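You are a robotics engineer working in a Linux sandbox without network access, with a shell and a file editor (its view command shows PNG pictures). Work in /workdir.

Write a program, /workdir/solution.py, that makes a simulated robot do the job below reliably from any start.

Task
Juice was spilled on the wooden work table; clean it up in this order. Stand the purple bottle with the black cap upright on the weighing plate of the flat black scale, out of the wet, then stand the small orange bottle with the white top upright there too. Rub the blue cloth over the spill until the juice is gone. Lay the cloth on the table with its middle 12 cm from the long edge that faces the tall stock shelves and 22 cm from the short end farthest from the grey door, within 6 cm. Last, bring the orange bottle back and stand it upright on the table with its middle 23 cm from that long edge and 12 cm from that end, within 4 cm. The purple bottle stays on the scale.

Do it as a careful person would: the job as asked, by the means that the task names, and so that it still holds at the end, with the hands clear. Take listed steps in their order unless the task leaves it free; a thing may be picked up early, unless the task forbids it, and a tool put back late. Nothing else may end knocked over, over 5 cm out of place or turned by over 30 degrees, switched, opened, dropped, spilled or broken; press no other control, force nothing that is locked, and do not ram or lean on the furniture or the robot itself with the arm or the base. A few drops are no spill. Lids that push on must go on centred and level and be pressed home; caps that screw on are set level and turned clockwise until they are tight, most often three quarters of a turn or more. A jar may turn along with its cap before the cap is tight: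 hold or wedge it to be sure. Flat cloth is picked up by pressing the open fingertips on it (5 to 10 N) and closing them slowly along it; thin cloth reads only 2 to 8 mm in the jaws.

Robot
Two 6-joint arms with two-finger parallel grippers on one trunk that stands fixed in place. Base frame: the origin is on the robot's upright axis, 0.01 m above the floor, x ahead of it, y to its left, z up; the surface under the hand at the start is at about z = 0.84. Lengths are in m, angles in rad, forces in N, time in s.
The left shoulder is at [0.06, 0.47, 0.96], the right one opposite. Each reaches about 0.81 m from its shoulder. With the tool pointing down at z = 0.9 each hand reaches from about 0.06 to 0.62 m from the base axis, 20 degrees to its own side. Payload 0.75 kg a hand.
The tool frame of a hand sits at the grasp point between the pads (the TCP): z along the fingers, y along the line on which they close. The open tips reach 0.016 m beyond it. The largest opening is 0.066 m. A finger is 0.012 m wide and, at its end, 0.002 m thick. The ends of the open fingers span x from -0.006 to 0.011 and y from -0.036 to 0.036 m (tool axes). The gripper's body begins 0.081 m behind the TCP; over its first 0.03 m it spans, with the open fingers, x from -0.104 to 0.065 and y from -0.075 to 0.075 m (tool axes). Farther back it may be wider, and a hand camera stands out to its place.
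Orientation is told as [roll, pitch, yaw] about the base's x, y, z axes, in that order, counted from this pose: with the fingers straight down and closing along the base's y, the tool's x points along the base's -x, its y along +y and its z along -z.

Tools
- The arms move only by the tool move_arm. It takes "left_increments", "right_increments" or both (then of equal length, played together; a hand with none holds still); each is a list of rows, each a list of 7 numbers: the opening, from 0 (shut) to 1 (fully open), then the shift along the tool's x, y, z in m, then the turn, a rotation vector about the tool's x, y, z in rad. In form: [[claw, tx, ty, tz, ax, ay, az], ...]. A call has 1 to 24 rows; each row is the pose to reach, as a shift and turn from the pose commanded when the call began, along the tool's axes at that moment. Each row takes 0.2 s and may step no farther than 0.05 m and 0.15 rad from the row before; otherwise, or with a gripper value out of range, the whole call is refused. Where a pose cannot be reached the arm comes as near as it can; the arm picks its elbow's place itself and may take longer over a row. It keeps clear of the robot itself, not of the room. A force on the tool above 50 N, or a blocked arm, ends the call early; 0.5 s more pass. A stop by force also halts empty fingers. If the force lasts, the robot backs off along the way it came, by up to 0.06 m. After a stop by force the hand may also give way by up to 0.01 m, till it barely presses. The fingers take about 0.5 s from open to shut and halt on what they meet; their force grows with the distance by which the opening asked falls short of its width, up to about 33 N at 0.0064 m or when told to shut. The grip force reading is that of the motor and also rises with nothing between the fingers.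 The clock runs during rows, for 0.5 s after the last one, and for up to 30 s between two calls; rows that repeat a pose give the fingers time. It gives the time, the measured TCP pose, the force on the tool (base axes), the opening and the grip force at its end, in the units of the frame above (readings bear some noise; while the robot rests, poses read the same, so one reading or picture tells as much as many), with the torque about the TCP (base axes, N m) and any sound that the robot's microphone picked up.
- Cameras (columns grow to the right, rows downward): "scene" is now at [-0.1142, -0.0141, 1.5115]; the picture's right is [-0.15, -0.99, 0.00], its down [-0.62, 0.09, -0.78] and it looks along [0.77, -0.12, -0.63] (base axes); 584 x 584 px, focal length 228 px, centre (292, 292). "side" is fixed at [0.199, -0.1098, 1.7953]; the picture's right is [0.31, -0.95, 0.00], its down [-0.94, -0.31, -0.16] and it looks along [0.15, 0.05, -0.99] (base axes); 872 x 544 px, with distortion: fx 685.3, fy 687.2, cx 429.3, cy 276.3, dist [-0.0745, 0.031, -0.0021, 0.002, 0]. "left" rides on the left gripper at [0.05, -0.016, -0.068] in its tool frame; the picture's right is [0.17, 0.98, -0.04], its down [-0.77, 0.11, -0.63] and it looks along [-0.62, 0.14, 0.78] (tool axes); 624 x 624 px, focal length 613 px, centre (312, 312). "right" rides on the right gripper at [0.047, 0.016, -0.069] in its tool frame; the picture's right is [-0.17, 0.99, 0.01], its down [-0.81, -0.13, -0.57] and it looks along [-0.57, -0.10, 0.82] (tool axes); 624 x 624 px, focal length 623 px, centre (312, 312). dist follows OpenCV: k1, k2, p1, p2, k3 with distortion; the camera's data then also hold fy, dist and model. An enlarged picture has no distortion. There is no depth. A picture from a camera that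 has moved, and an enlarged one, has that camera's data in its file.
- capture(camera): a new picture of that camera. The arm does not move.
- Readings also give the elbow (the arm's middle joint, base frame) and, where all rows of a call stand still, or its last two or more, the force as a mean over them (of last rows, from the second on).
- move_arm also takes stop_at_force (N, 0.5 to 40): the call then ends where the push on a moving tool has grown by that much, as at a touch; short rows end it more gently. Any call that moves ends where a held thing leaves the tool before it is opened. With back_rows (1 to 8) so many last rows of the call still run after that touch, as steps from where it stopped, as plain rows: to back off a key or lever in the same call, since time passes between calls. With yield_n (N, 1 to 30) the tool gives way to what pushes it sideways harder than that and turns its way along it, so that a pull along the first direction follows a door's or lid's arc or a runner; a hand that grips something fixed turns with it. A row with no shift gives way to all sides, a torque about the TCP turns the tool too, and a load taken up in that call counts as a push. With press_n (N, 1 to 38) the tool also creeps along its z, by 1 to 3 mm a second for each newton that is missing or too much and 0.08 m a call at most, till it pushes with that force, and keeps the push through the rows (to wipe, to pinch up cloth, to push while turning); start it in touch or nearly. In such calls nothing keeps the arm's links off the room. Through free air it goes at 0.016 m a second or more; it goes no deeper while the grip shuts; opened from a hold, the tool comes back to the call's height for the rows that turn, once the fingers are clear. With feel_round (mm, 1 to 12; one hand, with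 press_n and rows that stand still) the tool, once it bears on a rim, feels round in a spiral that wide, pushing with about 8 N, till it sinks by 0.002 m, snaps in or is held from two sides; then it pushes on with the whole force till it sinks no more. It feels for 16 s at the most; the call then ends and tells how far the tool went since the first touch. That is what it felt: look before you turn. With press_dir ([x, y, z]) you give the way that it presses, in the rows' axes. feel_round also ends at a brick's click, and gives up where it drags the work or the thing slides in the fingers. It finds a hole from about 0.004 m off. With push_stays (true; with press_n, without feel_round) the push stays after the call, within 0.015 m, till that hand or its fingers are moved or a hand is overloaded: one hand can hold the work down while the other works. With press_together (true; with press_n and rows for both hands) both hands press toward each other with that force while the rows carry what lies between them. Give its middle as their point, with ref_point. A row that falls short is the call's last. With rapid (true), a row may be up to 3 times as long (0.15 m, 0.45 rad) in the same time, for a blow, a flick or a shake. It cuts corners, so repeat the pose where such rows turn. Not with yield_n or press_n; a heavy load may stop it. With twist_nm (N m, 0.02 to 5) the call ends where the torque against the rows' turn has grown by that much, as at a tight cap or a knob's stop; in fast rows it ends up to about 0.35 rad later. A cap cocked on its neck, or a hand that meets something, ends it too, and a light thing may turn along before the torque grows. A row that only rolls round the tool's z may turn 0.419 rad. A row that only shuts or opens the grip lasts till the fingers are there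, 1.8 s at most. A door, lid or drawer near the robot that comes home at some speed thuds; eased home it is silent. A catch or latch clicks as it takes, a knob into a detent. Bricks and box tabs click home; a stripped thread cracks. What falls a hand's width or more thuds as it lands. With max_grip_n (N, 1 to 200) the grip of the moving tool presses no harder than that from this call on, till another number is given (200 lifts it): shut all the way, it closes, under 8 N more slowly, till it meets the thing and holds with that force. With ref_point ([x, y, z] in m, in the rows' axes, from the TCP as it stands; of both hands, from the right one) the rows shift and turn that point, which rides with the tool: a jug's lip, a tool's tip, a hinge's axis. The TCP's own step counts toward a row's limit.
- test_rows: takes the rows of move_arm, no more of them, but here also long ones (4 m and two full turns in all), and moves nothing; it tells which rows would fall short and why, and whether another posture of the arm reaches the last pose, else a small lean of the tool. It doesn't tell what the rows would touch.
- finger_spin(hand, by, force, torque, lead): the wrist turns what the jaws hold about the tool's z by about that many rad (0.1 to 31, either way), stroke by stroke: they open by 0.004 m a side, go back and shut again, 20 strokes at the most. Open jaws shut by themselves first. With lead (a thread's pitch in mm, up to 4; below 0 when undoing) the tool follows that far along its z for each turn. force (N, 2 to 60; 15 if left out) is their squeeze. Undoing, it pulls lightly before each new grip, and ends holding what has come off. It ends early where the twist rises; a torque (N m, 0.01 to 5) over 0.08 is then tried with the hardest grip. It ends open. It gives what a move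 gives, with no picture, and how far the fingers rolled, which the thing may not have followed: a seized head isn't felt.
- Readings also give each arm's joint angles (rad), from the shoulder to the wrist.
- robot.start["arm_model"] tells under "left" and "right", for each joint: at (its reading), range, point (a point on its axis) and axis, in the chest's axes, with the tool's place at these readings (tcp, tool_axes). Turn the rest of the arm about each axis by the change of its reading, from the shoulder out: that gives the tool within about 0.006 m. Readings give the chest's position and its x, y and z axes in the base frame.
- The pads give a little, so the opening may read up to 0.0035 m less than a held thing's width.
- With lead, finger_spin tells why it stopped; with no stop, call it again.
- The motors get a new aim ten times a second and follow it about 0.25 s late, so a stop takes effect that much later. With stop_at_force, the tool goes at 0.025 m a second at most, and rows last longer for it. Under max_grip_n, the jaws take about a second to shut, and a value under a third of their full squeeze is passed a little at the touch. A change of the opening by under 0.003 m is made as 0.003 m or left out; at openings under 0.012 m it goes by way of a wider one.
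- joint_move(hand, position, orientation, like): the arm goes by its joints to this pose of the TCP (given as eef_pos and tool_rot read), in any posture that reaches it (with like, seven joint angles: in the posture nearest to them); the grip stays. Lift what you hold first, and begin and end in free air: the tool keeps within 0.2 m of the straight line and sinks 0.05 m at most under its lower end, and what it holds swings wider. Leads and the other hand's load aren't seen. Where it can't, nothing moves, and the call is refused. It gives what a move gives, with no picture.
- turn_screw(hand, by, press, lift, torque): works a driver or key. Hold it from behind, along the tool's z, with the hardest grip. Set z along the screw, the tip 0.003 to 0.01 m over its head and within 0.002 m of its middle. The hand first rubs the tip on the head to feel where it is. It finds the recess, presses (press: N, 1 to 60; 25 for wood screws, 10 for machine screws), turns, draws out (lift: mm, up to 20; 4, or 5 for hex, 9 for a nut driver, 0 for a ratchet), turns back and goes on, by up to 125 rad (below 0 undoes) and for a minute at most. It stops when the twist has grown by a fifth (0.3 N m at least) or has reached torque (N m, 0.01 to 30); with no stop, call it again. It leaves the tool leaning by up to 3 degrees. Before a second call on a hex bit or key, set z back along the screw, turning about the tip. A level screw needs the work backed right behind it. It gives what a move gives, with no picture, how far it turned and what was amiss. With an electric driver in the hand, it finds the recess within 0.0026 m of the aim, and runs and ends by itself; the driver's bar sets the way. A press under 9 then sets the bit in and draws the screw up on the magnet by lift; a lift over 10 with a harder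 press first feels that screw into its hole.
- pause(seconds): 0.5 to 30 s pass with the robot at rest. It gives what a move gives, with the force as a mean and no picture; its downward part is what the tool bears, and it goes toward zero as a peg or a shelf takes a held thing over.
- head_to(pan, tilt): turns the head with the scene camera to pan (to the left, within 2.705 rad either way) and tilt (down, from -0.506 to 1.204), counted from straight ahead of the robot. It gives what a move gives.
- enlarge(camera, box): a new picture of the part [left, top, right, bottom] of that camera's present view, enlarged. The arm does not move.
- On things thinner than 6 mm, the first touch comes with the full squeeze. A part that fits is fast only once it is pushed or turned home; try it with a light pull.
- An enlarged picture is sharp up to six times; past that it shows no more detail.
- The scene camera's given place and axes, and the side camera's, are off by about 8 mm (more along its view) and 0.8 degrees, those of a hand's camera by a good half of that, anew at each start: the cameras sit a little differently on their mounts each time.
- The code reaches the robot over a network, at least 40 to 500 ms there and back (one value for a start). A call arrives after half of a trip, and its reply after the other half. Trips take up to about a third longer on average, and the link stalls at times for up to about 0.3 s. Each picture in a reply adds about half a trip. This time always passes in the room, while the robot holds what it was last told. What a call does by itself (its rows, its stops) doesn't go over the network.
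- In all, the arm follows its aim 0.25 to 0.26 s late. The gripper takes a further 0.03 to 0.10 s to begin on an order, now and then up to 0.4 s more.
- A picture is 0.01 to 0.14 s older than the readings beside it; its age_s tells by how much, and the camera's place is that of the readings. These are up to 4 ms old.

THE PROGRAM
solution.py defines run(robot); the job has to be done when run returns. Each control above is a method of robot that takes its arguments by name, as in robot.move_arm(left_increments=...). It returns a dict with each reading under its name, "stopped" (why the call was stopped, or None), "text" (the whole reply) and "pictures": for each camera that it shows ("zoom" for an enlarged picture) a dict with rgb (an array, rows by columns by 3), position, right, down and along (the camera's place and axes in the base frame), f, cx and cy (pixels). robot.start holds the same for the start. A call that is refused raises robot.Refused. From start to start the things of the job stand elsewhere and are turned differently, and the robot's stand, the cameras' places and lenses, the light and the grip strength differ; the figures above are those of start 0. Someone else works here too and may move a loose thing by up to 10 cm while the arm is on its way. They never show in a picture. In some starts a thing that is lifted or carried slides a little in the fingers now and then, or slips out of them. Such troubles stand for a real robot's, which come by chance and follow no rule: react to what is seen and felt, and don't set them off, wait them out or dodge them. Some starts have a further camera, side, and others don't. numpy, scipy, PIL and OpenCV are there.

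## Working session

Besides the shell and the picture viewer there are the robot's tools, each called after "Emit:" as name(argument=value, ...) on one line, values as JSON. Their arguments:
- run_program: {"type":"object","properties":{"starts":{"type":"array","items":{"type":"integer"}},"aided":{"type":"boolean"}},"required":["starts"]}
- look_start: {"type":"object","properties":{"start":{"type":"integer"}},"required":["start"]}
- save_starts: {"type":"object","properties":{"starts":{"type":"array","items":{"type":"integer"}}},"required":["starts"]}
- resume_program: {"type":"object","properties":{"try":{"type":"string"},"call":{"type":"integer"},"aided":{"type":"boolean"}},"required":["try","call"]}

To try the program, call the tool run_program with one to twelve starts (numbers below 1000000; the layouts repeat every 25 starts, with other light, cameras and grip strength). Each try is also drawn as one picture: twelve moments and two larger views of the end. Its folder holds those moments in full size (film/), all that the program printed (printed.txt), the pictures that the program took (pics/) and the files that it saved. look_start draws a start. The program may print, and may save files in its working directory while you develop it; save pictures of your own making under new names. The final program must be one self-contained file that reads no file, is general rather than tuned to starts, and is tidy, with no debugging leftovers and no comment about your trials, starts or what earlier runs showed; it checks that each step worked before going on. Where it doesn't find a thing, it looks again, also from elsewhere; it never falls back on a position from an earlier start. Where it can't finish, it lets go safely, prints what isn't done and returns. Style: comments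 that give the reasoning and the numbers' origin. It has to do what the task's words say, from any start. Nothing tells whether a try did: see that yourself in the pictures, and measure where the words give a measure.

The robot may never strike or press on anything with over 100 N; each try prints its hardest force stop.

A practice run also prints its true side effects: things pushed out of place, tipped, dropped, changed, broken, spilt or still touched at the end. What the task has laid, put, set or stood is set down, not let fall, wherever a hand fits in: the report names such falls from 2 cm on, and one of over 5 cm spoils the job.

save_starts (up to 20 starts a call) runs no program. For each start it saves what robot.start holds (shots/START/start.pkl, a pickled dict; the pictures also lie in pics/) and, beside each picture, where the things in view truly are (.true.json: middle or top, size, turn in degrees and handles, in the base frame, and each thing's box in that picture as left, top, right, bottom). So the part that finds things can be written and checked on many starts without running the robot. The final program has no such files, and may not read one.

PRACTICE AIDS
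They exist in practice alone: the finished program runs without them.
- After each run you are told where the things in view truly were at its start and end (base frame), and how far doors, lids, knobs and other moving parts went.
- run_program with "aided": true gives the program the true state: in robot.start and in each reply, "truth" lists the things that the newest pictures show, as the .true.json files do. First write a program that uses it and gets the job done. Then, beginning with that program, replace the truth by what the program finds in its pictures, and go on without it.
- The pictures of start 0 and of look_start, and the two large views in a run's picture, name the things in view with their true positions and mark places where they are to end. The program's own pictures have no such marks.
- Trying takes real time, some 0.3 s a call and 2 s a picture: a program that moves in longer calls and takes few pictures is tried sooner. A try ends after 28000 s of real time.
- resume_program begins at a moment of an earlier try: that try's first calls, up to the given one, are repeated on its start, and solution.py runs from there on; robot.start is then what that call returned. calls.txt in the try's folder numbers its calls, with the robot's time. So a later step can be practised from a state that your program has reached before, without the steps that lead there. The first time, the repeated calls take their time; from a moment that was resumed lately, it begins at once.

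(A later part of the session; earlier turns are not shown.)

View /workdir/dev/m_side1.png

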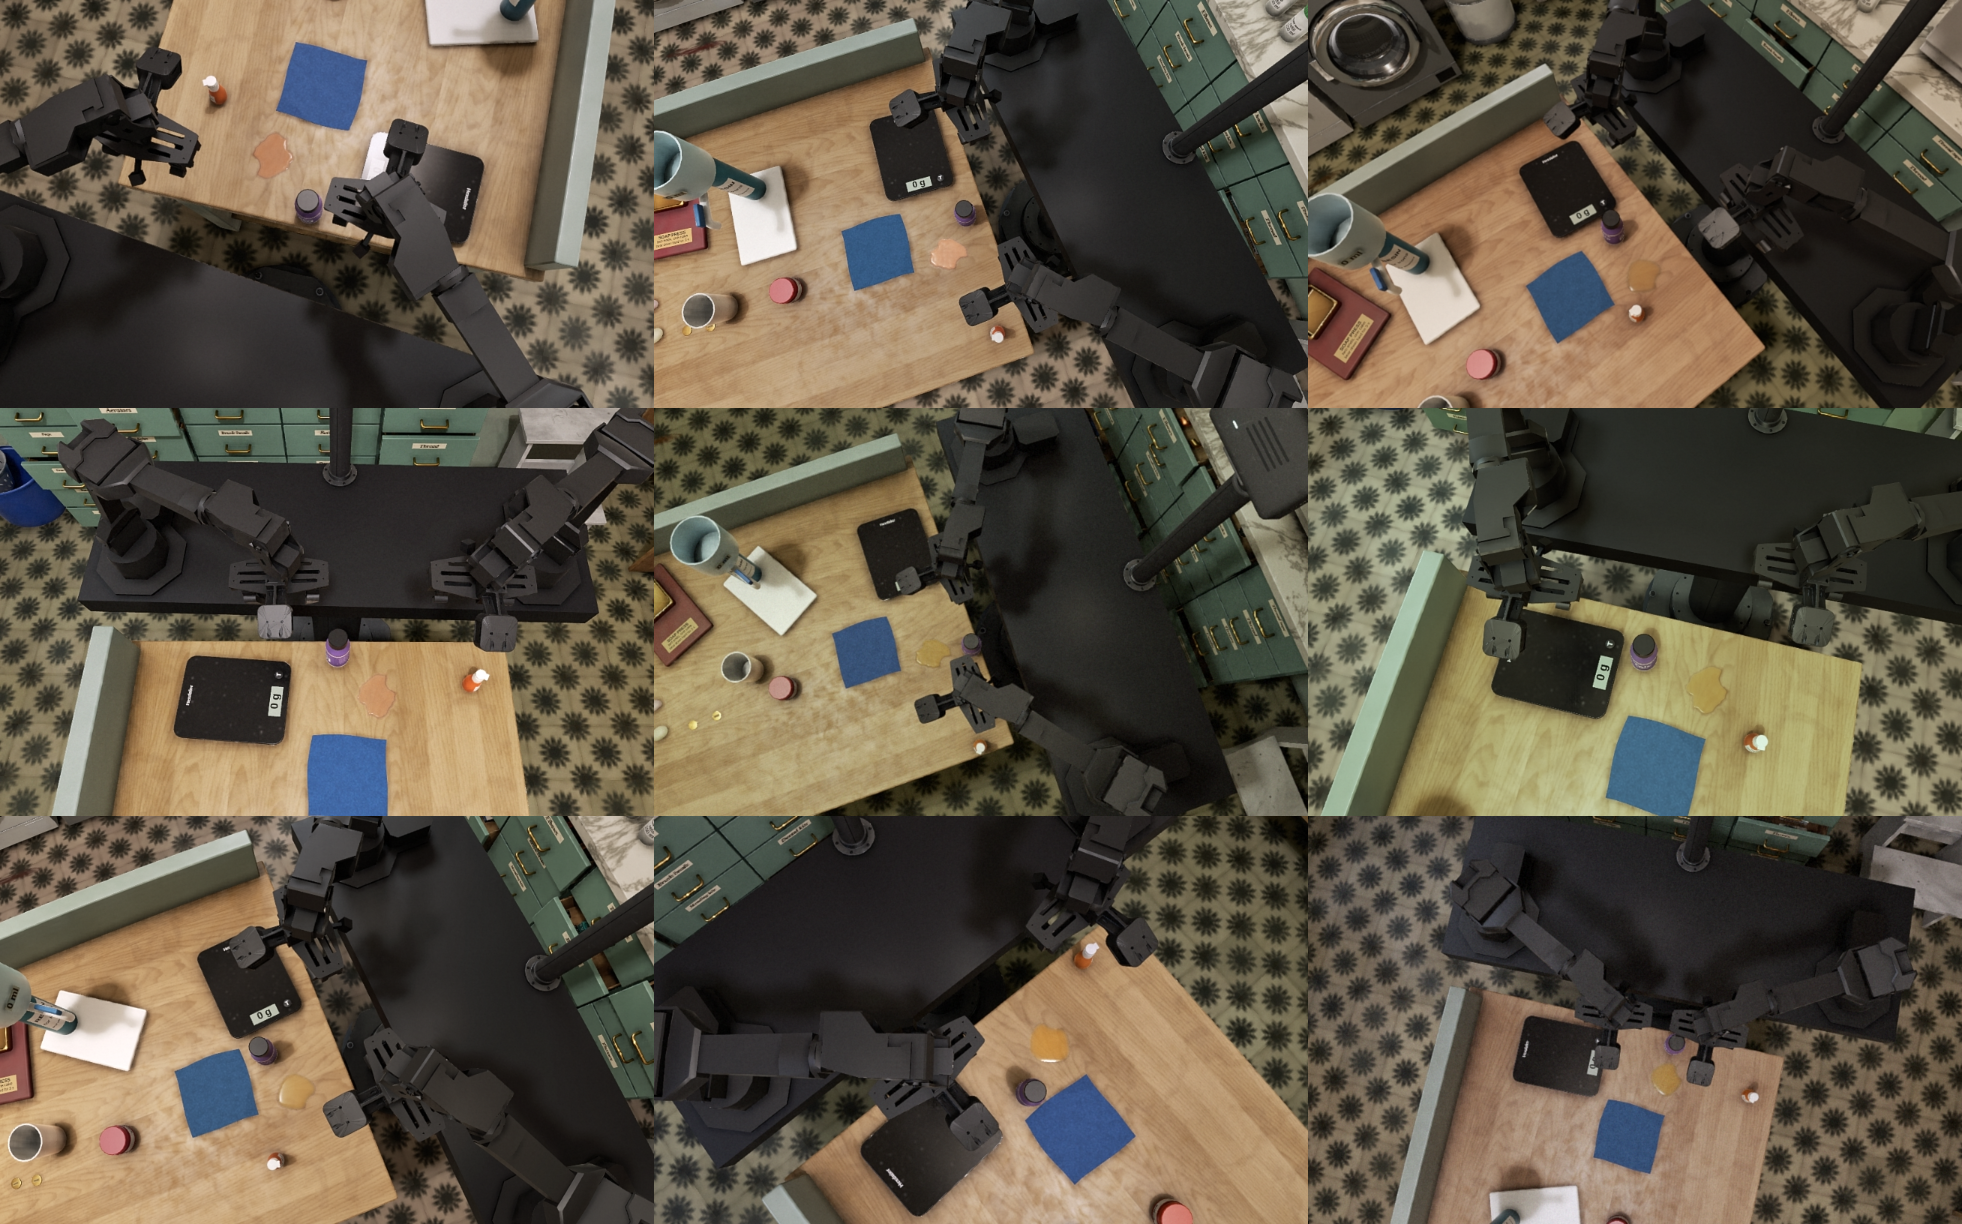

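View /workdir/dev/m_scene1.png

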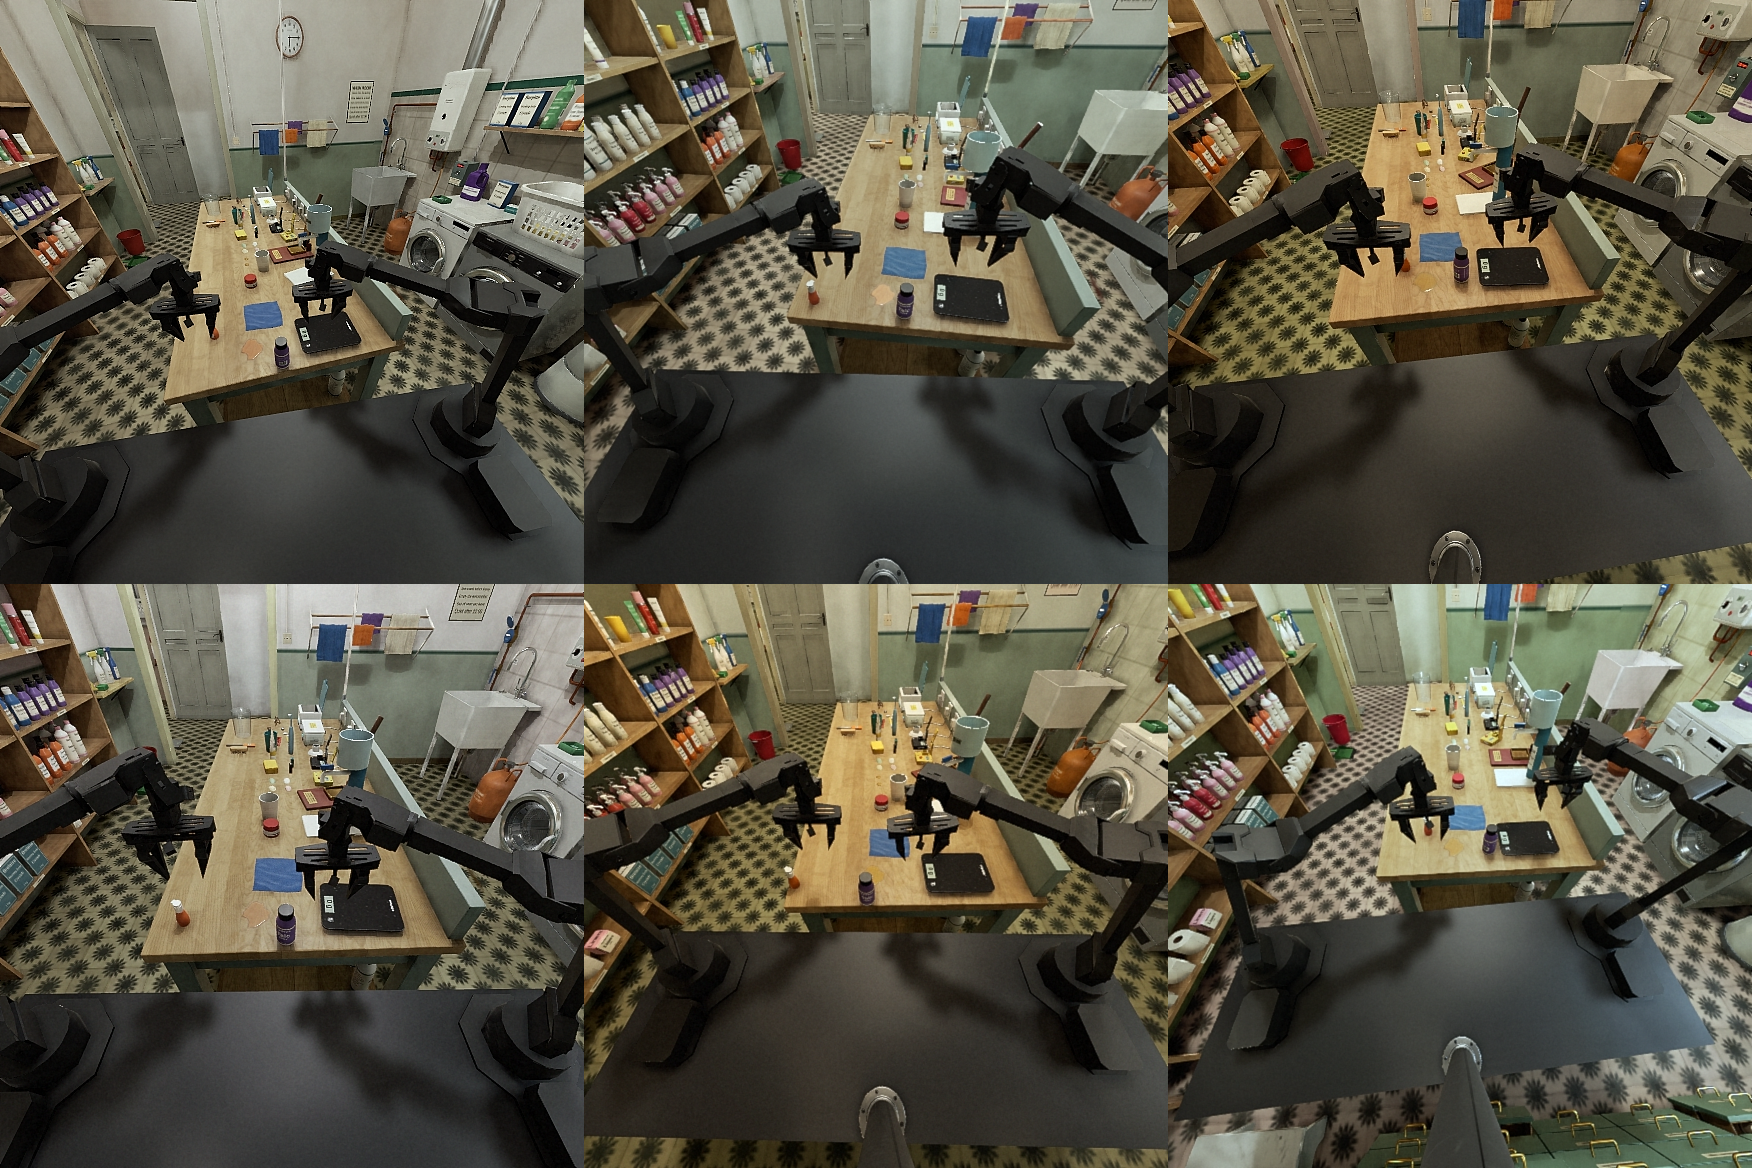

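```bash
cd /workdir; cat > solution.py <<'E'
import numpy as np, pickle, time
from scipy.spatial.transform import Rotation as Rot
R0=np.diag([-1.,1,-1])
def rot(rpy): return Rot.from_euler('xyz',rpy).as_matrix()@R0
def show(tag,r,h):
    print(tag,'t',r['t'],r[h+'_eef_pos'],r[h+'_tool_rot'],'F',r[h+'_contact_force'],'w',r[h+'_width'],r[h+'_finger_force'],'q',r[h+'_joint angles'],r['stopped'],list(r['pictures']))
def run(robot):
    r=robot.start
    print([k for k in r])
    t0=time.time()
    r=robot.joint_move(hand='left',position=[0.3,0.42,1.12],orientation=[0,0,0]); show('jm',r,'left'); print(r['text'])
    r=robot.joint_move(hand='right',position=[0.3,-0.42,1.12],orientation=[0,0,0]); show('jm',r,'right')
    print(time.time()-t0)
    r=robot.head_to(pan=0.,tilt=0.87); print(list(r['pictures']))
    r=robot.capture(camera='scene'); p=r['pictures']['scene']; print({k:v for k,v in p.items() if k!='rgb'}); print(r['text']);print(list(r))
    r=robot.enlarge(camera='scene',box=[160,200,440,370]); p=r['pictures']['zoom']; print({k:(v if k!='rgb' else v.shape) for k,v in p.items()})
    r=robot.enlarge(camera='scene',box=[220,250,320,350]); p=r['pictures']['zoom']; print({k:(v if k!='rgb' else v.shape) for k,v in p.items()})
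    print(time.time()-t0)
    r=robot.move_arm(left_increments=[[1,-0.02*i,-0.04*i,0.01*i,0,0,0] for i in range(1,7)]); show('mv',r,'left'); print(r['text'])
    print(time.time()-t0)
    for k in range(3):
        r=robot.move_arm(left_increments=[[1,0,0,0,0,0,0]]); show('hold',r,'left')
    for k in range(5):
        r=robot.move_arm(left_increments=[[1,0,0.002,0,0,0,0]]); show('y+2',r,'left')
    for k in range(5):
        r=robot.move_arm(left_increments=[[1,0,-0.002,0,0,0,0]]); show('y-2',r,'left')
    for k in range(5):
        r=robot.move_arm(left_increments=[[1,0,0,-0.002,0,0,0]]); show('up2',r,'left')
    for k in range(5):
        r=robot.move_arm(left_increments=[[1,0,0,0.002,0,0,0]]); show('dn2',r,'left')
    print(time.time()-t0)
    r=robot.test_rows(left_increments=[[1,-0.1*i,-0.1*i,0.0,0,0,0] for i in range(1,4)]); print(r)
E
cat > dev/kin.py <<'E'
import pickle,numpy as np
from scipy.spatial.transform import Rotation as Rot
d=pickle.load(open('shots/0/start.pkl','rb'))
m=d['arm_model']['left']
def fk(q):
    P=[np.array(p) for p in m['point']]+[np.array(m['tcp'])]; A=[np.array(a) for a in m['axis']]; R=np.array(m['tool_axes']).T
    for i in range(7):
        if not np.any(A[i]): continue
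        Q=Rot.from_rotvec(A[i]*(q[i]-m['at'][i])).as_matrix()
        for j in range(i+1,8): P[j]=P[i]+Q@(P[j]-P[i])
        for j in range(i+1,7): A[j]=Q@A[j]
        R=Q@R
    return P,R
for e in [0.035,0.1,0.2,0.3,0.4,0.5,0.6,0.8,1.0,1.45,3.1]:
    P,R=fk([0,0,0,e,0,0,0]); print(e,np.linalg.norm(P[5]-P[1]).round(4),np.round(P[3],3),np.round(P[5],3),np.round(P[7],3),R.round(2).tolist())
E
python3 dev/kin.py
```

```text
0.035 0.604 [0.12 0.47 0.3 ] [0.13 0.47 0.6 ] [0.137 0.47  0.799] [[1.0, 0.0, 0.03], [-0.0, 1.0, -0.0], [-0.03, 0.0, 1.0]]
0.1 0.6052 [0.12 0.47 0.3 ] [0.149 0.47  0.599] [0.169 0.47  0.797] [[1.0, 0.0, 0.1], [-0.0, 1.0, -0.0], [-0.1, 0.0, 1.0]]
0.2 0.6059 [0.12 0.47 0.3 ] [0.179 0.47  0.594] [0.219 0.47  0.79 ] [[0.98, 0.0, 0.2], [-0.0, 1.0, -0.0], [-0.2, -0.0, 0.98]]
0.3 0.6051 [0.12 0.47 0.3 ] [0.208 0.47  0.587] [0.267 0.47  0.777] [[0.96, 0.0, 0.29], [-0.0, 1.0, -0.0], [-0.29, -0.0, 0.96]]
0.4 0.6028 [0.12 0.47 0.3 ] [0.236 0.47  0.576] [0.314 0.47  0.76 ] [[0.92, 0.0, 0.39], [-0.0, 1.0, -0.0], [-0.39, -0.0, 0.92]]
0.5 0.5989 [0.12 0.47 0.3 ] [0.263 0.47  0.563] [0.359 0.47  0.739] [[0.88, 0.0, 0.48], [-0.0, 1.0, -0.0], [-0.48, -0.0, 0.88]]
0.6 0.5936 [0.12 0.47 0.3 ] [0.289 0.47  0.548] [0.402 0.47  0.713] [[0.83, 0.0, 0.56], [-0.0, 1.0, -0.0], [-0.56, -0.0, 0.83]]
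0.8 0.5785 [0.12 0.47 0.3 ] [0.335 0.47  0.509] [0.478 0.47  0.648] [[0.7, 0.0, 0.72], [-0.0, 1.0, -0.0], [-0.72, -0.0, 0.7]]
1.0 0.5576 [0.12 0.47 0.3 ] [0.372 0.47  0.462] [0.54 0.47 0.57] [[0.54, 0.0, 0.84], [-0.0, 1.0, -0.0], [-0.84, -0.0, 0.54]]
1.45 0.4907 [0.12 0.47 0.3 ] [0.417 0.47  0.336] [0.616 0.47  0.36 ] [[0.12, 0.0, 0.99], [-0.0, 1.0, -0.0], [-0.99, -0.0, 0.12]]
3.1 0.072 [0.12 0.47 0.3 ] [0.132 0.47  0.   ] [ 0.14   0.47  -0.199] [[-1.0, -0.0, 0.04], [-0.0, 1.0, -0.0], [-0.04, -0.0, -1.0]]
```

Emit:
run_program(starts=[0], aided=true)

```text
start 0: the program ran to its end; ended at 26 s after 31 calls; force stops 0; side effects: none; picture: runs/002_start0/film.png
truly, at the start (base frame, m): talc bottle middle [0.333, -0.033, 0.898], turned 146.0 degrees; table scale pan top [0.441, -0.231, 0.858], turned -176.0 degrees; guest shampoo bottle middle [0.49, 0.207, 0.877], turned -144.0 degrees; blue cleaning cloth middle [0.574, 0.022, 0.841], its own corners [[0.646, 0.103, 0.841], [0.499, 0.093, 0.841], [0.505, -0.054, 0.841], [0.652, -0.044, 0.841]], 100% lying open; work table top [1.224, 0.285, 0.84], turned -174.0 degrees; talc cap middle [0.333, -0.033, 0.95], turned 146.0 degrees; table scale tare button middle [0.379, -0.131, 0.859], slid to -0.0 (shut 0.0, open 0.002); guest shampoo flip top middle [0.489, 0.208, 0.919], turned to -0.0 degrees (shut 0.0, open 150.0); table scale middle [0.44, -0.213, 0.849], turned -176.0 degrees
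truly, at the end (base frame, m): talc bottle middle [0.333, -0.033, 0.898], turned 146.0 degrees; table scale pan top [0.441, -0.231, 0.858], turned -176.0 degrees; guest shampoo bottle middle [0.49, 0.207, 0.877], turned -144.0 degrees; blue cleaning cloth middle [0.574, 0.022, 0.841], its own corners [[0.646, 0.103, 0.841], [0.499, 0.093, 0.841], [0.505, -0.054, 0.841], [0.652, -0.044, 0.841]], 100% lying open; work table top [1.224, 0.285, 0.84], turned -174.0 degrees; guest shampoo flip top middle [0.489, 0.208, 0.919], turned to -0.0 degrees (shut 0.0, open 150.0); talc cap middle [0.333, -0.033, 0.95], turned 146.0 degrees; table scale middle [0.44, -0.213, 0.849], turned -176.0 degrees; face cream lid middle [0.794, 0.067, 0.883], turned -174.0 degrees; face cream jar middle [0.794, 0.067, 0.863], turned -174.0 degrees
truly, parts that move: table scale tare button slides from 0 (shut) to 2 (open) mm: -0 at the start, -0 to -0 on the way, -0 at the end; guest shampoo flip top turns from 0 (shut) to 150 (open) degrees: -0 at the start, -0 to -0 on the way, -0 at the end
0, 1.033, -0.003, 1.731, 0.675] None []
dn2 t 24.9 [0.4212, 0.1807, 1.0591] [0.009, 0.003, 0.0] F [5.5, -3.8, 7.2] w 0.066 0.0 q [0.677, 0.386, 0.0, 1.042, -0.003, 1.724, 0.675] None []
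dn2 t 25.8 [0.4215, 0.1808, 1.0567] [0.009, 0.006, 0.0] F [6.6, -4.1, 7.5] w 0.066 0.2 q [0.677, 0.386, 0.0, 1.051, -0.003, 1.716, 0.675] None []
33.25101065635681
{'stopped': None, 'text': 'left hand would fall short: row 1, 2, 3 (row 1: the arm is stretched; short by 0.077 m and 0.0 rad; no clear posture reaches the last pose from here)', 'left hand would fall short': 'row 1, 2, 3 (row 1: the arm is stretched; short by 0.077 m and 0.0 rad; no clear posture reaches the last pose from here)', 'truth': [{'name': 'talc bottle', 'centre': [0.333, -0.033, 0.898], 'size': [0.048, 0.046, 0.116], 'yaw': 146.0, 'tilt': 0, 'foot_top_z': [0.84, 0.956]}, {'name': 'table scale pan', 'top': [0.441, -0.231, 0.858], 'size': [0.146, 0.14], 'yaw': -176.0}, {'name': 'guest shampoo bottle', 'centre': [0.49, 0.207, 0.877], 'size': [0.033, 0.033, 0.074], 'yaw': -144.0, 'tilt': 0, 'foot_top_z': [0.84, 0.914]}, {'name': 'blue cleaning cloth', 'centre': [0.574, 0.022, 0.841], 'corners': [[0.652, -0.044, 0.841], [0.646, 0.103, 0.841], [0.499, 0.093, 0.841], [0.505, -0.054, 0.841]], 'top_z': 0.843, 'own_corners': [[0.646, 0.103, 0.841], [0.499, 0.093, 0.841], [0.505, -0.054, 0.841], [0.652, -0.044, 0.841]], 'lies_open': 1.0}, {'name': 'work table', 'top': [1.224, 0.285, 0.84], 'size': [1.7, 0.22], 'yaw': -174.0}, {'name': 'guest shampoo flip top', 'centre': [0.489, 0.208, 0.919], 'handles': [[0.482, 0.217, 0.921]], 'moves': 'turns', 'axis': [0.81, 0.59, 0.0], 'pivot': [0.496, 0.199, 0.915], 'now': -0.0, 'shut_open': [0.0, 150.0]}, {'name': 'talc cap', 'centre': [0.333, -0.033, 0.95], 'size': [0.038, 0.038, 0.02], 'yaw': 146.0, 'tilt': 0, 'foot_top_z': [0.94, 0.96]}, {'name': 'table scale', 'centre': [0.44, -0.213, 0.849], 'size': [0.17, 0.22, 0.018], 'yaw': -176.0, 'tilt': 0, 'foot_top_z': [0.84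, 0.858]}, {'name': 'table scale tare button', 'centre': [0.379, -0.131, 0.859], 'handles': [[0.379, -0.131, 0.861]], 'moves': 'slides', 'axis': [0.0, 0.0, -1.0], 'now': -0.0, 'shut_open': [0.0, 0.002]}, {'name': 'face cream lid', 'centre': [0.794, 0.067, 0.883], 'size': [0.058, 0.058, 0.014], 'yaw': -174.0, 'tilt': 0, 'foot_top_z': [0.876, 0.89]}, {'name': 'face cream jar', 'centre': [0.794, 0.067, 0.863], 'size': [0.06, 0.057, 0.046], 'yaw': -174.0, 'tilt': 0, 'foot_top_z': [0.84, 0.886]}], 'pictures': {}}
```

```bash
cd /workdir; cut -c1-260 runs/002_start0/printed.txt | head -75; ls runs/002_start0 runs/002_start0/pics; head -8 runs/002_start0/calls.txt
```

```text
['stopped', 'text', 't', 'left_eef_pos', 'left_tool_rot', 'left_contact_force', 'left_ft_torque', 'left_width', 'left_finger_force', 'left_joint angles', 'left_elbow', 'right_eef_pos', 'right_tool_rot', 'right_contact_force', 'right_ft_torque', 'right_width', 
jm t 1.6 [0.305, 0.4177, 1.1145] [0.005, 0.015, -0.002] F [11.2, -4.8, 6.8] w 0.066 0.1 q [0.211, -0.333, 0.0, 1.731, -0.002, 1.759, 0.209] None []
t: 1.6
left_eef_pos: [0.305, 0.4177, 1.1145]
left_tool_rot: [0.005, 0.015, -0.002]
left_contact_force: [11.2, -4.8, 6.8]
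left_ft_torque: [-0.14, -0.33, 0.07]
left_width: 0.066
left_finger_force: 0.1
left_joint angles: [0.211, -0.333, 0.0, 1.731, -0.002, 1.759, 0.209]
left_elbow: [0.0189, 0.4791, 1.2631]
right_eef_pos: [0.3215, -0.1494, 1.0644]
right_tool_rot: [-0.01, 0.007, 0.0]
right_contact_force: [-4.0, -4.6, -3.6]
right_ft_torque: [0.13, -0.21, -0.01]
right_width: 0.066
right_finger_force: 0.0
right_joint angles: [0.887, 0.197, 0.0, 1.302, 0.0, 1.656, 0.885]
right_elbow: [0.134, -0.379, 1.243]
chest position: [0.0, 0.0001, 0.9599]
chest axes: [[1.0, 0.0001, 0.0], [-0.0001, 1.0, 0.0], [0.0, 0.0, 1.0]]
head pan, tilt: [-0.15, 0.677]
jm t 3.1 [0.3049, -0.4171, 1.1146] [-0.004, 0.018, 0.002] F [12.6, 4.1, 6.9] w 0.066 0.1 q [0.213, -0.332, 0.0, 1.731, 0.0, 1.761, 0.209] None []
3.9381253719329834
[]
{'position': array([-1.2300e-01,  1.0000e-04,  1.4945e+00]), 'right': array([ 0.0014, -1.    ,  0.    ]), 'down': array([-0.7632, -0.001 , -0.6461]), 'along': array([ 0.6461,  0.0009, -0.7632]), 'f': 227.9, 'cx': 292.0, 'cy': 292.0, 'age_s': 0.083}
taken
['stopped', 'text', 'taken', 'truth', 'pictures']
{'position': array([-1.2300e-01,  1.0000e-04,  1.4945e+00]), 'right': array([ 0.0014, -1.    ,  0.    ]), 'down': array([-0.7632, -0.0011, -0.6461]), 'along': array([ 0.6461,  0.0009, -0.7632]), 'f': 475.3, 'cx': 275.3, 'cy': 306.6, 'age_s': 0.097, 'rgb': (584
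{'position': array([-1.2300e-01,  1.0000e-04,  1.4945e+00]), 'right': array([ 0.0014, -1.    ,  0.    ]), 'down': array([-0.7632, -0.0011, -0.6461]), 'along': array([ 0.6461,  0.0009, -0.7632]), 'f': 1330.9, 'cx': 420.5, 'cy': 245.3, 'age_s': 0.091, 'rgb': (58
7.3725972175598145
mv t 6.7 [0.4188, 0.1828, 1.054] [0.014, 0.01, 0.0] F [-15.6, 13.0, -9.9] w 0.066 0.0 q [0.677, 0.375, 0.0, 1.075, -0.003, 1.709, 0.675] None []
t: 6.7
left_eef_pos: [0.4188, 0.1828, 1.054]
left_tool_rot: [0.014, 0.01, 0.0]
left_contact_force: [-15.6, 13.0, -9.9]
left_ft_torque: [-0.07, -0.26, 0.0]
left_width: 0.066
left_finger_force: 0.0
left_joint angles: [0.677, 0.375, 0.0, 1.075, -0.003, 1.709, 0.675]
left_elbow: [0.189, 0.367, 1.217]
right_eef_pos: [0.3039, -0.4184, 1.114]
right_tool_rot: [-0.004, 0.019, 0.001]
right_contact_force: [11.6, 4.0, 6.9]
right_ft_torque: [0.15, -0.17, 0.0]
right_width: 0.066
right_finger_force: 0.1
right_joint angles: [0.208, -0.335, 0.0, 1.735, 0.0, 1.761, 0.206]
right_elbow: [0.0189, -0.4789, 1.2629]
left joints allow a turn about the tool's z of: [3.665, -2.269]
chest position: [0.0, 0.0001, 0.9599]
chest axes: [[1.0, 0.0, 0.0], [0.0, 1.0, 0.0], [0.0, 0.0, 1.0]]
head pan, tilt: [0.002, 0.869]
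9.931812524795532
hold t 7.5 [0.4199, 0.1814, 1.054] [0.012, 0.009, 0.0] F [-16.8, 14.6, -10.6] w 0.066 0.1 q [0.677, 0.38, 0.0, 1.066, -0.003, 1.71, 0.675] None []
hold t 8.4 [0.4199, 0.1814, 1.054] [0.012, 0.009, 0.0] F [-16.5, 14.1, -10.2] w 0.066 0.0 q [0.677, 0.38, 0.0, 1.066, -0.003, 1.71, 0.675] None []
hold t 9.2 [0.4199, 0.1814, 1.054] [0.012, 0.009, 0.0] F [-16.2, 14.9, -10.5] w 0.066 0.0 q [0.677, 0.38, 0.0, 1.066, -0.003, 1.71, 0.675] None []
y+2 t 10.1 [0.4199, 0.1814, 1.0541] [0.012, 0.009, 0.0] F [-1.5, 1.6, 0.7] w 0.066 0.1 q [0.677, 0.38, 0.0, 1.066, -0.003, 1.71, 0.675] None []
y+2 t 10.9 [0.4203, 0.1822, 1.0537] [0.012, 0.009, 0.0] F [8.0, -5.5, 8.7] w 0.066 0.0 q [0.675, 0.38, 0.0, 1.068, -0.003, 1.71, 0.675] None []
y+2 t 11.7 [0.4211, 0.1837, 1.0523] [0.014, 0.012, 0.0] F [9.0, -7.5, 7.7] w 0.066 0.1 q [0.672, 0.38, 0.0, 1.072, -0.003, 1.709, 0.672] None []
y+2 t 12.5 [0.4208, 0.1858, 1.0483] [0.021, 0.019, 0.0] F [13.2, -10.7, 8.4] w 0.066 0.1 q [0.668, 0.38, 0.0, 1.086, -0.003, 1.705, 0.668] None []
y+2 t 13.3 [0.4219, 0.1877, 1.0471] [0.023, 0.022, 0.0] F [13.8, -11.6, 9.6] w 0.066 0.1 q [0.663, 0.38, 0.0, 1.091, -0.003, 1.703, 0.663] None []
y-2 t 14.2 [0.4219, 0.1877, 1.047] [0.023, 0.022, 0.0] F [5.0, -3.4, 2.7] w 0.066 0.0 q [0.663, 0.38, 0.0, 1.091, -0.003, 1.703, 0.661] None []
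y-2 t 15.0 [0.4215, 0.1873, 1.0469] [0.023, 0.022, -0.002] F [-6.0, 6.5, -6.3] w 0.066 0.1 q [0.665, 0.38, 0.0, 1.091, -0.003, 1.703, 0.663] None []
y-2 t 15.8 [0.4205, 0.1859, 1.0472] [0.021, 0.021, 0.0] F [-10.9, 9.8, -9.7] w 0.066 0.1 q [0.668, 0.38, 0.0, 1.089, -0.003, 1.703, 0.667] None []
y-2 t 16.6 [0.4208, 0.1841, 1.0513] [0.016, 0.014, 0.0] F [-13.7, 11.3, -10.3] w 0.066 0.0 q [0.672, 0.38, 0.0, 1.077, -0.003, 1.707, 0.67] None []
y-2 t 17.4 [0.4202, 0.1823, 1.0528] [0.014, 0.011, 0.0] F [-15.9, 14.3, -10.6] w 0.066 0.0 q [0.675, 0.38, 0.0, 1.072, -0.003, 1.709, 0.674] None []
up2 t 18.3 [0.4198, 0.1821, 1.0559] [0.012, 0.009, 0.0] F [-16.9, 15.4, -9.7] w 0.066 0.1 q [0.675, 0.38, 0.0, 1.061, -0.003, 1.716, 0.674] None []
up2 t 19.2 [0.42, 0.1816, 1.0577] [0.012, 0.009, 0.0] F [-16.3, 14.5, -10.4] w 0.066 0.1 q [0.677, 0.382, 0.0, 1.051, -0.003, 1.724, 0.675] None []
up2 t 20.0 [0.4199, 0.1818, 1.0591] [0.012, 0.009, 0.0] F [-17.7, 13.9, -11.4] w 0.066 0.0 q [0.677, 0.382, 0.0, 1.045, -0.003, 1.73, 0.675] None []
up2 t 20.9 [0.4197, 0.1819, 1.0611] [0.012, 0.009, 0.0] F [-17.8, 14.5, -11.2] w 0.066 0.1 q [0.677, 0.382, 0.0, 1.038, -0.003, 1.735, 0.675] None []
up2 t 21.7 [0.4196, 0.1819, 1.0637] [0.012, 0.009, 0.0] F [-16.6, 14.8, -11.4] w 0.066 0.1 q [0.677, 0.384, 0.0, 1.026, -0.003, 1.745, 0.675] None []
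dn2 t 22.5 [0.4201, 0.1815, 1.0638] [0.011, 0.007, 0.0] F [-3.2, 2.5, 2.5] w 0.066 0.0 q [0.677, 0.384, 0.0, 1.025, -0.003, 1.744, 0.675] None []
dn2 t 23.3 [0.4212, 0.1807, 1.0639] [0.007, 0.002, 0.0] F [4.3, -2.8, 7.4] w 0.066 0.1 q [0.677, 0.384, 0.0, 1.025, -0.003, 1.738, 0.675] None []
dn2 t 24.1 [0.4214, 0.181, 1.0615] [0.009, 0.003, 0.0] F [5.1, -3.7, 8.1] w 0.066 0.1 q [0.677, 0.384, 0.0, 1.033, -0.003, 1.731, 0.675] None []
runs/002_start0:
calls.txt
film
film.png
pics
printed.txt
solution.py

runs/002_start0/pics:
000_left.json
000_left.png
000_right.json
000_right.png
000_scene.json
000_scene.png
000_side.json
000_side.png
004_scene.json
004_scene.png
005_zoom.json
005_zoom.png
006_zoom.json
006_zoom.png
1 1.6 s joint_move
2 3.1 s joint_move
3 4.4 s head_to
4 4.5 s capture
5 4.7 s enlarge
6 4.8 s enlarge
7 6.7 s move_arm
8 7.5 s move_arm
```

View /workdir/runs/002_start0/pics/005_zoom.png

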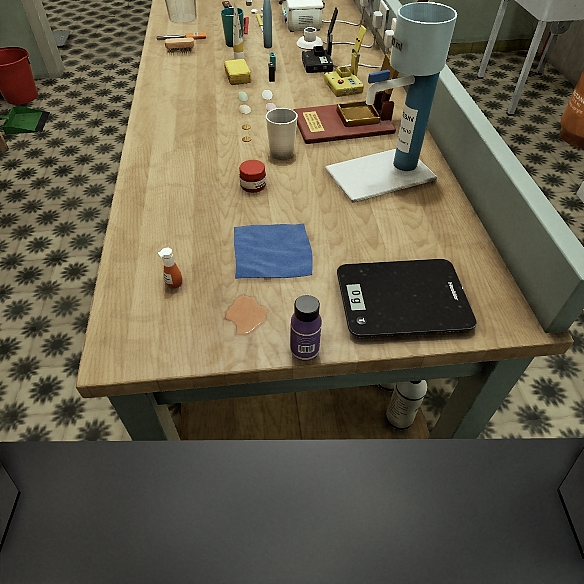

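View /workdir/runs/002_start0/pics/006_zoom.png

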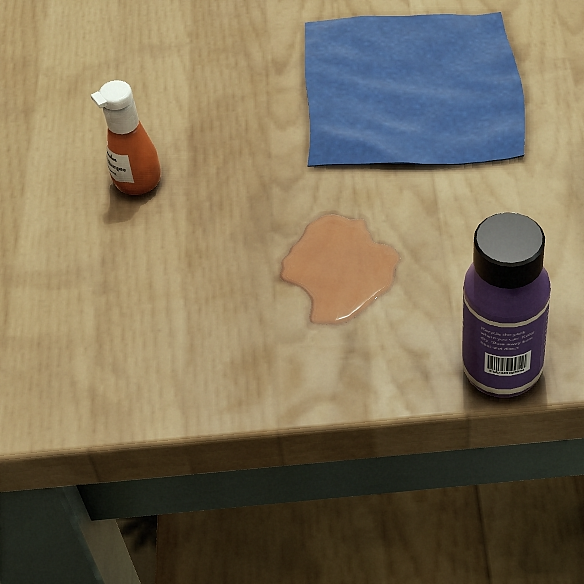

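```bash
cd /workdir; cat > dev/tips.py <<'E'
import pickle,numpy as np,cv2
from scipy.spatial.transform import Rotation as Rot
R0=np.diag([-1.,1,-1])
def rot(rpy): return Rot.from_euler('xyz',rpy).as_matrix()@R0
def proj(p,X):
    d=np.asarray(X)-p['position']; z=d@p['along']; return np.array([p['cx']+p['f']*(d@p['right'])/z,p['cy']+p['f']*(d@p['down'])/z])
ims=[]
for s in range(6):
    d=pickle.load(open(f'shots/{s}/start.pkl','rb'))
    for h in ['left','right']:
        p=d['pictures'][h]; R=rot(d[h+'_tool_rot']); t=np.array(d[h+'_eef_pos'])
        print(s,h,(R.T@(p['position']-t)).round(4),(R.T@p['along']).round(3),(R.T@p['right']).round(3),p['f'])
        im=(255*(p['rgb'][:,:,::-1]/255.)**0.6).astype(np.uint8).copy()
        for x in [-0.006,0.006]:
            for y in [-0.033,0.033]:
                u=proj(p,t+R@[x,y,0.016]); cv2.circle(im,tuple(u.round().astype(int)),4,(0,255,0),-1)
        u=proj(p,t); cv2.circle(im,tuple(u.round().astype(int)),4,(0,0,255),-1)
        ims.append(cv2.resize(im,(400,400),interpolation=cv2.INTER_AREA))
cv2.imwrite('dev/o.png',np.vstack([np.hstack(ims[i*4:i*4+4]) for i in range(3)]))
E
python3 dev/tips.py
```

```text
0 left [ 0.0509 -0.0175 -0.068 ] [-0.615  0.14   0.776] [ 0.174  0.984 -0.039] 612.9
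0 right [ 0.0468  0.0159 -0.0694] [-0.565 -0.104  0.818] [-0.169  0.986  0.009] 622.6
1 left [ 0.0529 -0.0204 -0.0707] [-0.584  0.14   0.799] [0.265 0.964 0.024] 636.3
1 right [ 0.0493  0.0102 -0.0669] [-0.545 -0.202  0.814] [-0.228  0.97   0.088] 656.6
2 left [ 0.0525 -0.0111 -0.0656] [-0.609  0.126  0.783] [0.215 0.977 0.01 ] 555.1
2 right [ 0.0502  0.0149 -0.0662] [-0.581 -0.123  0.805] [-0.217  0.976 -0.008] 557.3
3 left [ 0.0493 -0.0079 -0.0654] [-0.512  0.185  0.839] [ 0.313  0.95  -0.019] 615.6
3 right [ 0.0476  0.0138 -0.0654] [-0.503 -0.171  0.847] [-0.232  0.971  0.058] 586.4
4 left [ 0.0475 -0.0164 -0.0683] [-0.533  0.075  0.843] [0.294 0.95  0.101] 583.1
4 right [ 0.0525  0.0185 -0.0714] [-0.616 -0.156  0.773] [-0.238  0.971  0.006] 571.7
5 left [ 0.0534 -0.0196 -0.0682] [-0.618  0.185  0.764] [ 0.208  0.976 -0.068] 646.7
5 right [ 0.0455  0.0096 -0.0655] [-0.572 -0.133  0.809] [-0.177  0.984  0.037] 632.9
```

View /workdir/dev/o.png

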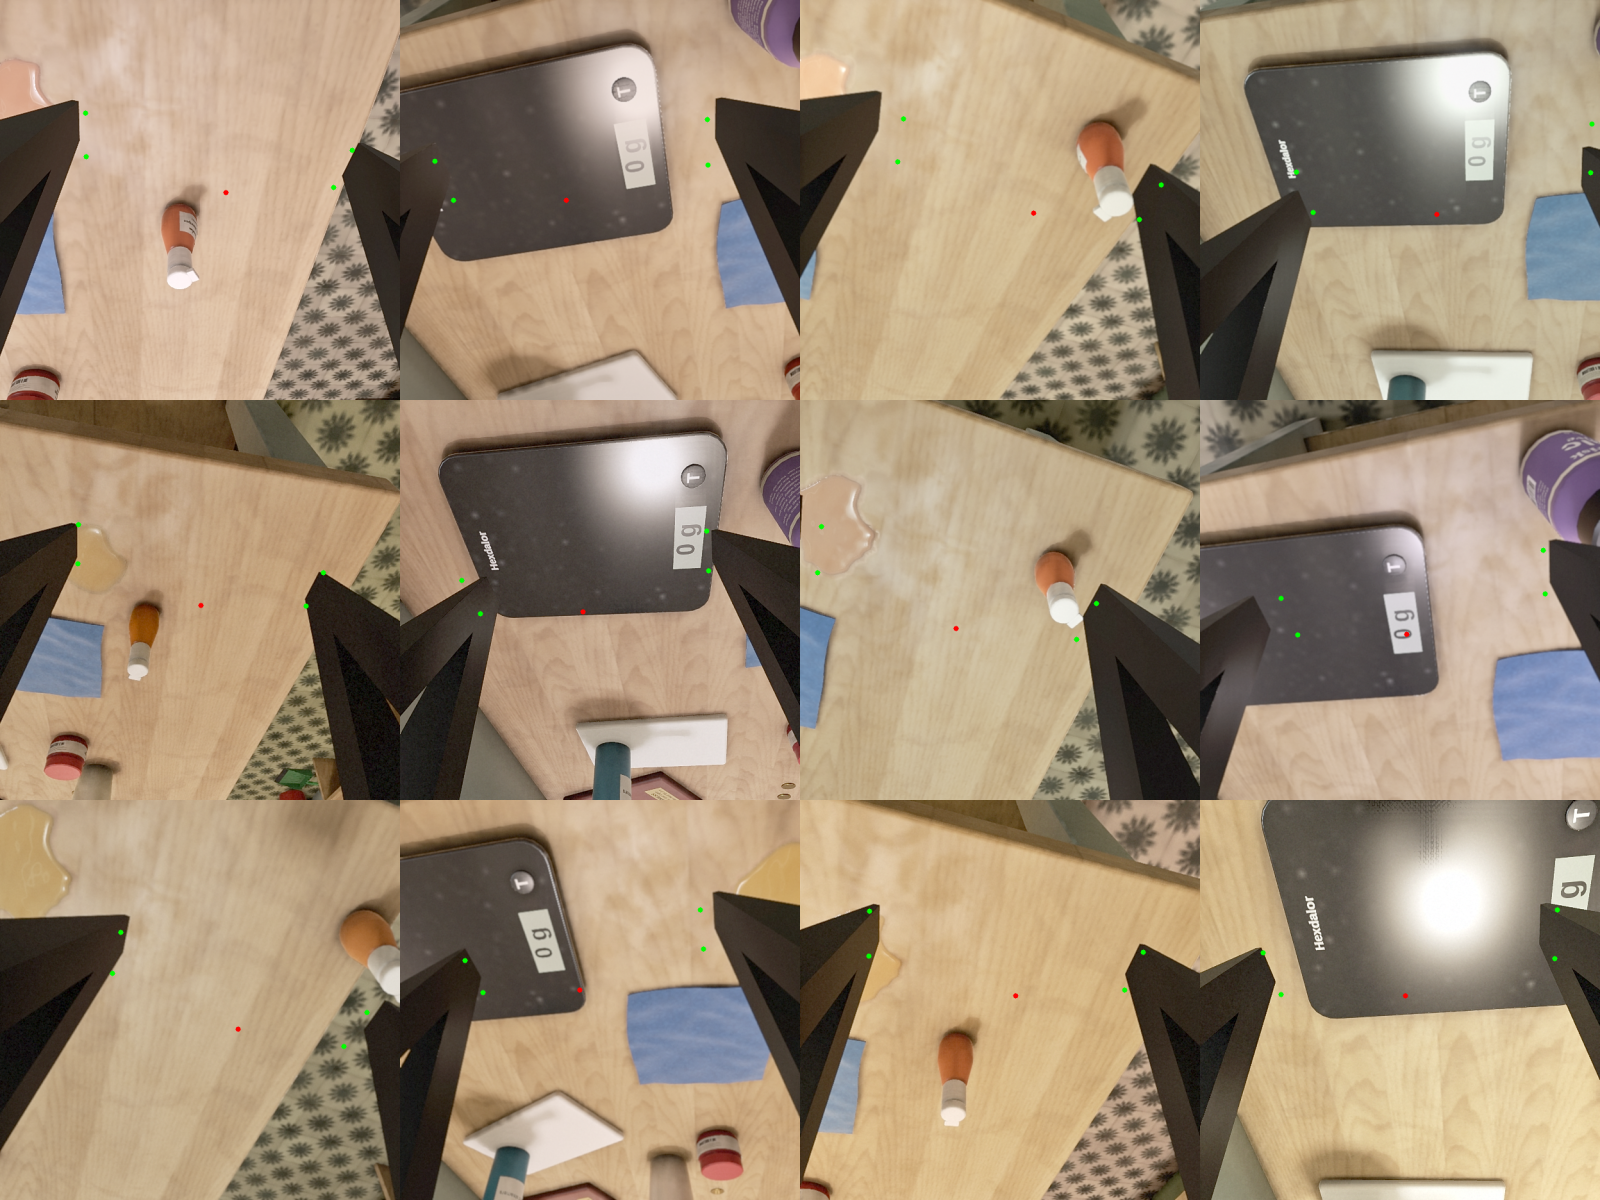

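```bash
cd /workdir; cat > dev/core0.py <<'E'
import numpy as np, pickle, time, cv2
from scipy.spatial.transform import Rotation as Rot
R0=np.diag([-1.,1,-1]); UP=np.array([0,0,1.])
def rot(rpy): return Rot.from_euler('xyz',rpy).as_matrix()@R0
def rpy(R): return Rot.from_matrix(R@R0).as_euler('xyz')
def tool(az,lean): return rot([0,-lean,az])
LOG=[]
class Arm:
    def __init__(s,robot,h):
        s.robot=robot; s.h=h; s.sh=np.array([0.06,0.47 if h=='left' else -0.47,0.96]); s.claw=1.
        s.read(robot.start); s.cp,s.cR=s.p.copy(),s.R.copy()
    def read(s,r):
        h=s.h; s.r=r; s.p=np.array(r[h+'_eef_pos']); s.R=rot(r[h+'_tool_rot']); s.F=np.array(r[h+'_contact_force']); s.w=r[h+'_width']; s.q=r[h+'_joint angles']
    def show(s,tag):
        r=s.r;h=s.h
        extra=[l for l in r['text'].split('\n') if not l.startswith(('t:','left_','right_','chest','head','left joints','right joints'))]
        print(f"{tag:10s} t={r['t']} p={s.p} cmd-p={((s.cp-s.p)*1000).round(1)} rot={r[h+'_tool_rot']} F={s.F} w={s.w} g={r[h+'_finger_force']} {r['stopped']} {extra}")
    def rows(s,poses,**kw):
        rows=[[float(c),*(s.cR.T@(p-s.cp)).tolist(),*Rot.from_matrix(s.cR.T@R).as_rotvec().tolist()] for p,R,c in poses]
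        r=s.robot.move_arm(**{s.h+'_increments':rows},**kw); s.read(r)
        s.cp,s.cR,s.claw=np.array(poses[-1][0]),poses[-1][1],poses[-1][2]
        return r
    def go(s,p,R=None,claw=None,step=0.04,hold=0,**kw):
        p=np.array(p,float); R=s.cR if R is None else R; claw=s.claw if claw is None else claw
        rv=Rot.from_matrix(s.cR.T@R).as_rotvec()
        n=max(1,int(np.ceil(max(np.linalg.norm(p-s.cp)/step,np.linalg.norm(rv)/0.13))))
        P=[(s.cp+(p-s.cp)*i/n,s.cR@Rot.from_rotvec(rv*i/n).as_matrix(),claw) for i in range(1,n+1)]
        P+=[P[-1]]*hold
        for i in range(0,len(P),24): r=s.rows(P[i:i+24],**kw)
        return r
    def jm(s,p,R):
        r=s.robot.joint_move(hand=s.h,position=list(map(float,p)),orientation=rpy(R).tolist(),like=s.q); s.read(r); s.cp,s.cR=np.array(p,float),R
    def az(s,p): return np.arctan2(p[1]-s.sh[1],p[0]-s.sh[0])
    def lean(s,p,lo=0):
        for l in np.arange(lo,1.0,0.02):
            if np.linalg.norm(p-0.2*tool(s.az(p),l)[:,2]-s.sh)<0.59: return l
        return 1.0
    def press(s,n,k=8,**kw):
        r=s.rows([(s.cp,s.cR,s.claw)]*k,press_n=n,press_dir=(s.cR.T@-UP).tolist(),**kw); return r
    def park(s):
        y=0.44 if s.h=='left' else -0.44
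        s.go([s.cp[0],s.cp[1],max(s.cp[2],1.06)] if np.linalg.norm((s.cp-s.sh)[:2])<0.48 else s.sh*[1,1,0]+(s.cp-s.sh)*[1,1,0]/np.linalg.norm((s.cp-s.sh)[:2])*0.48+[0,0,1.06])
        s.go([0.32,y,1.12],tool(0,0))
def snap(robot,cam,tag,arm=None,box=None):
    r=robot.enlarge(camera=cam,box=box) if box is not None else robot.capture(camera=cam)
    p=r['pictures']['zoom' if box is not None else cam]
    T={t['name']:t for t in r.get('truth',[])}
    LOG.append(dict(tag=tag,cam=cam,pic=p,truth=T,p=None if arm is None else arm.p,R=None if arm is None else arm.R,w=None if arm is None else arm.w))
    return p,T
def proj(p,X):
    d=np.asarray(X)-p['position']; z=d@p['along']; return np.stack([p['cx']+p['f']*(d@p['right'])/z,p['cy']+p['f']*(d@p['down'])/z],-1)
def boxof(p,pts,least=0):
    u=proj(p,np.array(pts)); lo,hi=u.min(0),u.max(0); c=(lo+hi)/2; h=max((hi-lo).max(),least)/2
    return [int(c[0]-h),int(c[1]-h),int(c[0]-h)+int(2*h),int(c[1]-h)+int(2*h)]
def dump(): pickle.dump(LOG,open('log.pkl','wb'))
E
cat dev/core0.py - > solution.py <<'E'
def run(robot):
    T={t['name']:t for t in robot.start['truth']}
    zt=T['work table']['top'][2]; print('table',zt)
    L,Rr=Arm(robot,'left'),Arm(robot,'right')
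    L.park();Rr.park(); L.show('park')
    L.jm(L.cp,L.cR); L.show('sync'); Rr.jm(Rr.cp,Rr.cR)
    for a,xy,lean in [(L,[0.36,0.24],0),(L,[0.36,0.24],0.5),(L,[0.62,0.2],0.5),(Rr,[0.58,-0.25],0),(Rr,[0.58,-0.25],0.5)]:
        p=np.array([*xy,zt]); R=tool(a.az(p),lean)
        a.go(p+[0,0,0.16],R,claw=0.5); a.show('above'); snap(robot,a.h,'cal',a)
        a.go(p+[0,0,0.04]); a.show('low')
        a.go(p+[0,0,-0.0],step=0.004,stop_at_force=5); a.show('stop5')
        a.cp[2]=a.p[2]
        a.go(a.cp,hold=2); a.show('hold')
        a.go(p+[0,0,0.07]); a.show('up')
        a.jm(a.cp,a.cR); a.show('sync')
        a.go(p+[0,0,0.04]); a.show('low')
        a.press(3,12); a.show('press3'); 
        a.press(3,5); a.show('press3'); 
        a.press(8,8); a.show('press8'); snap(robot,a.h,'touch',a)
        a.cp[2]=a.p[2]
        a.go(a.cp,hold=2); a.show('hold')
        a.go(p+[0,0,0.16]); a.show('up')
        a.jm(a.cp,a.cR); a.show('sync')
        print()
    dump()
E
```

```text
(no output)
```

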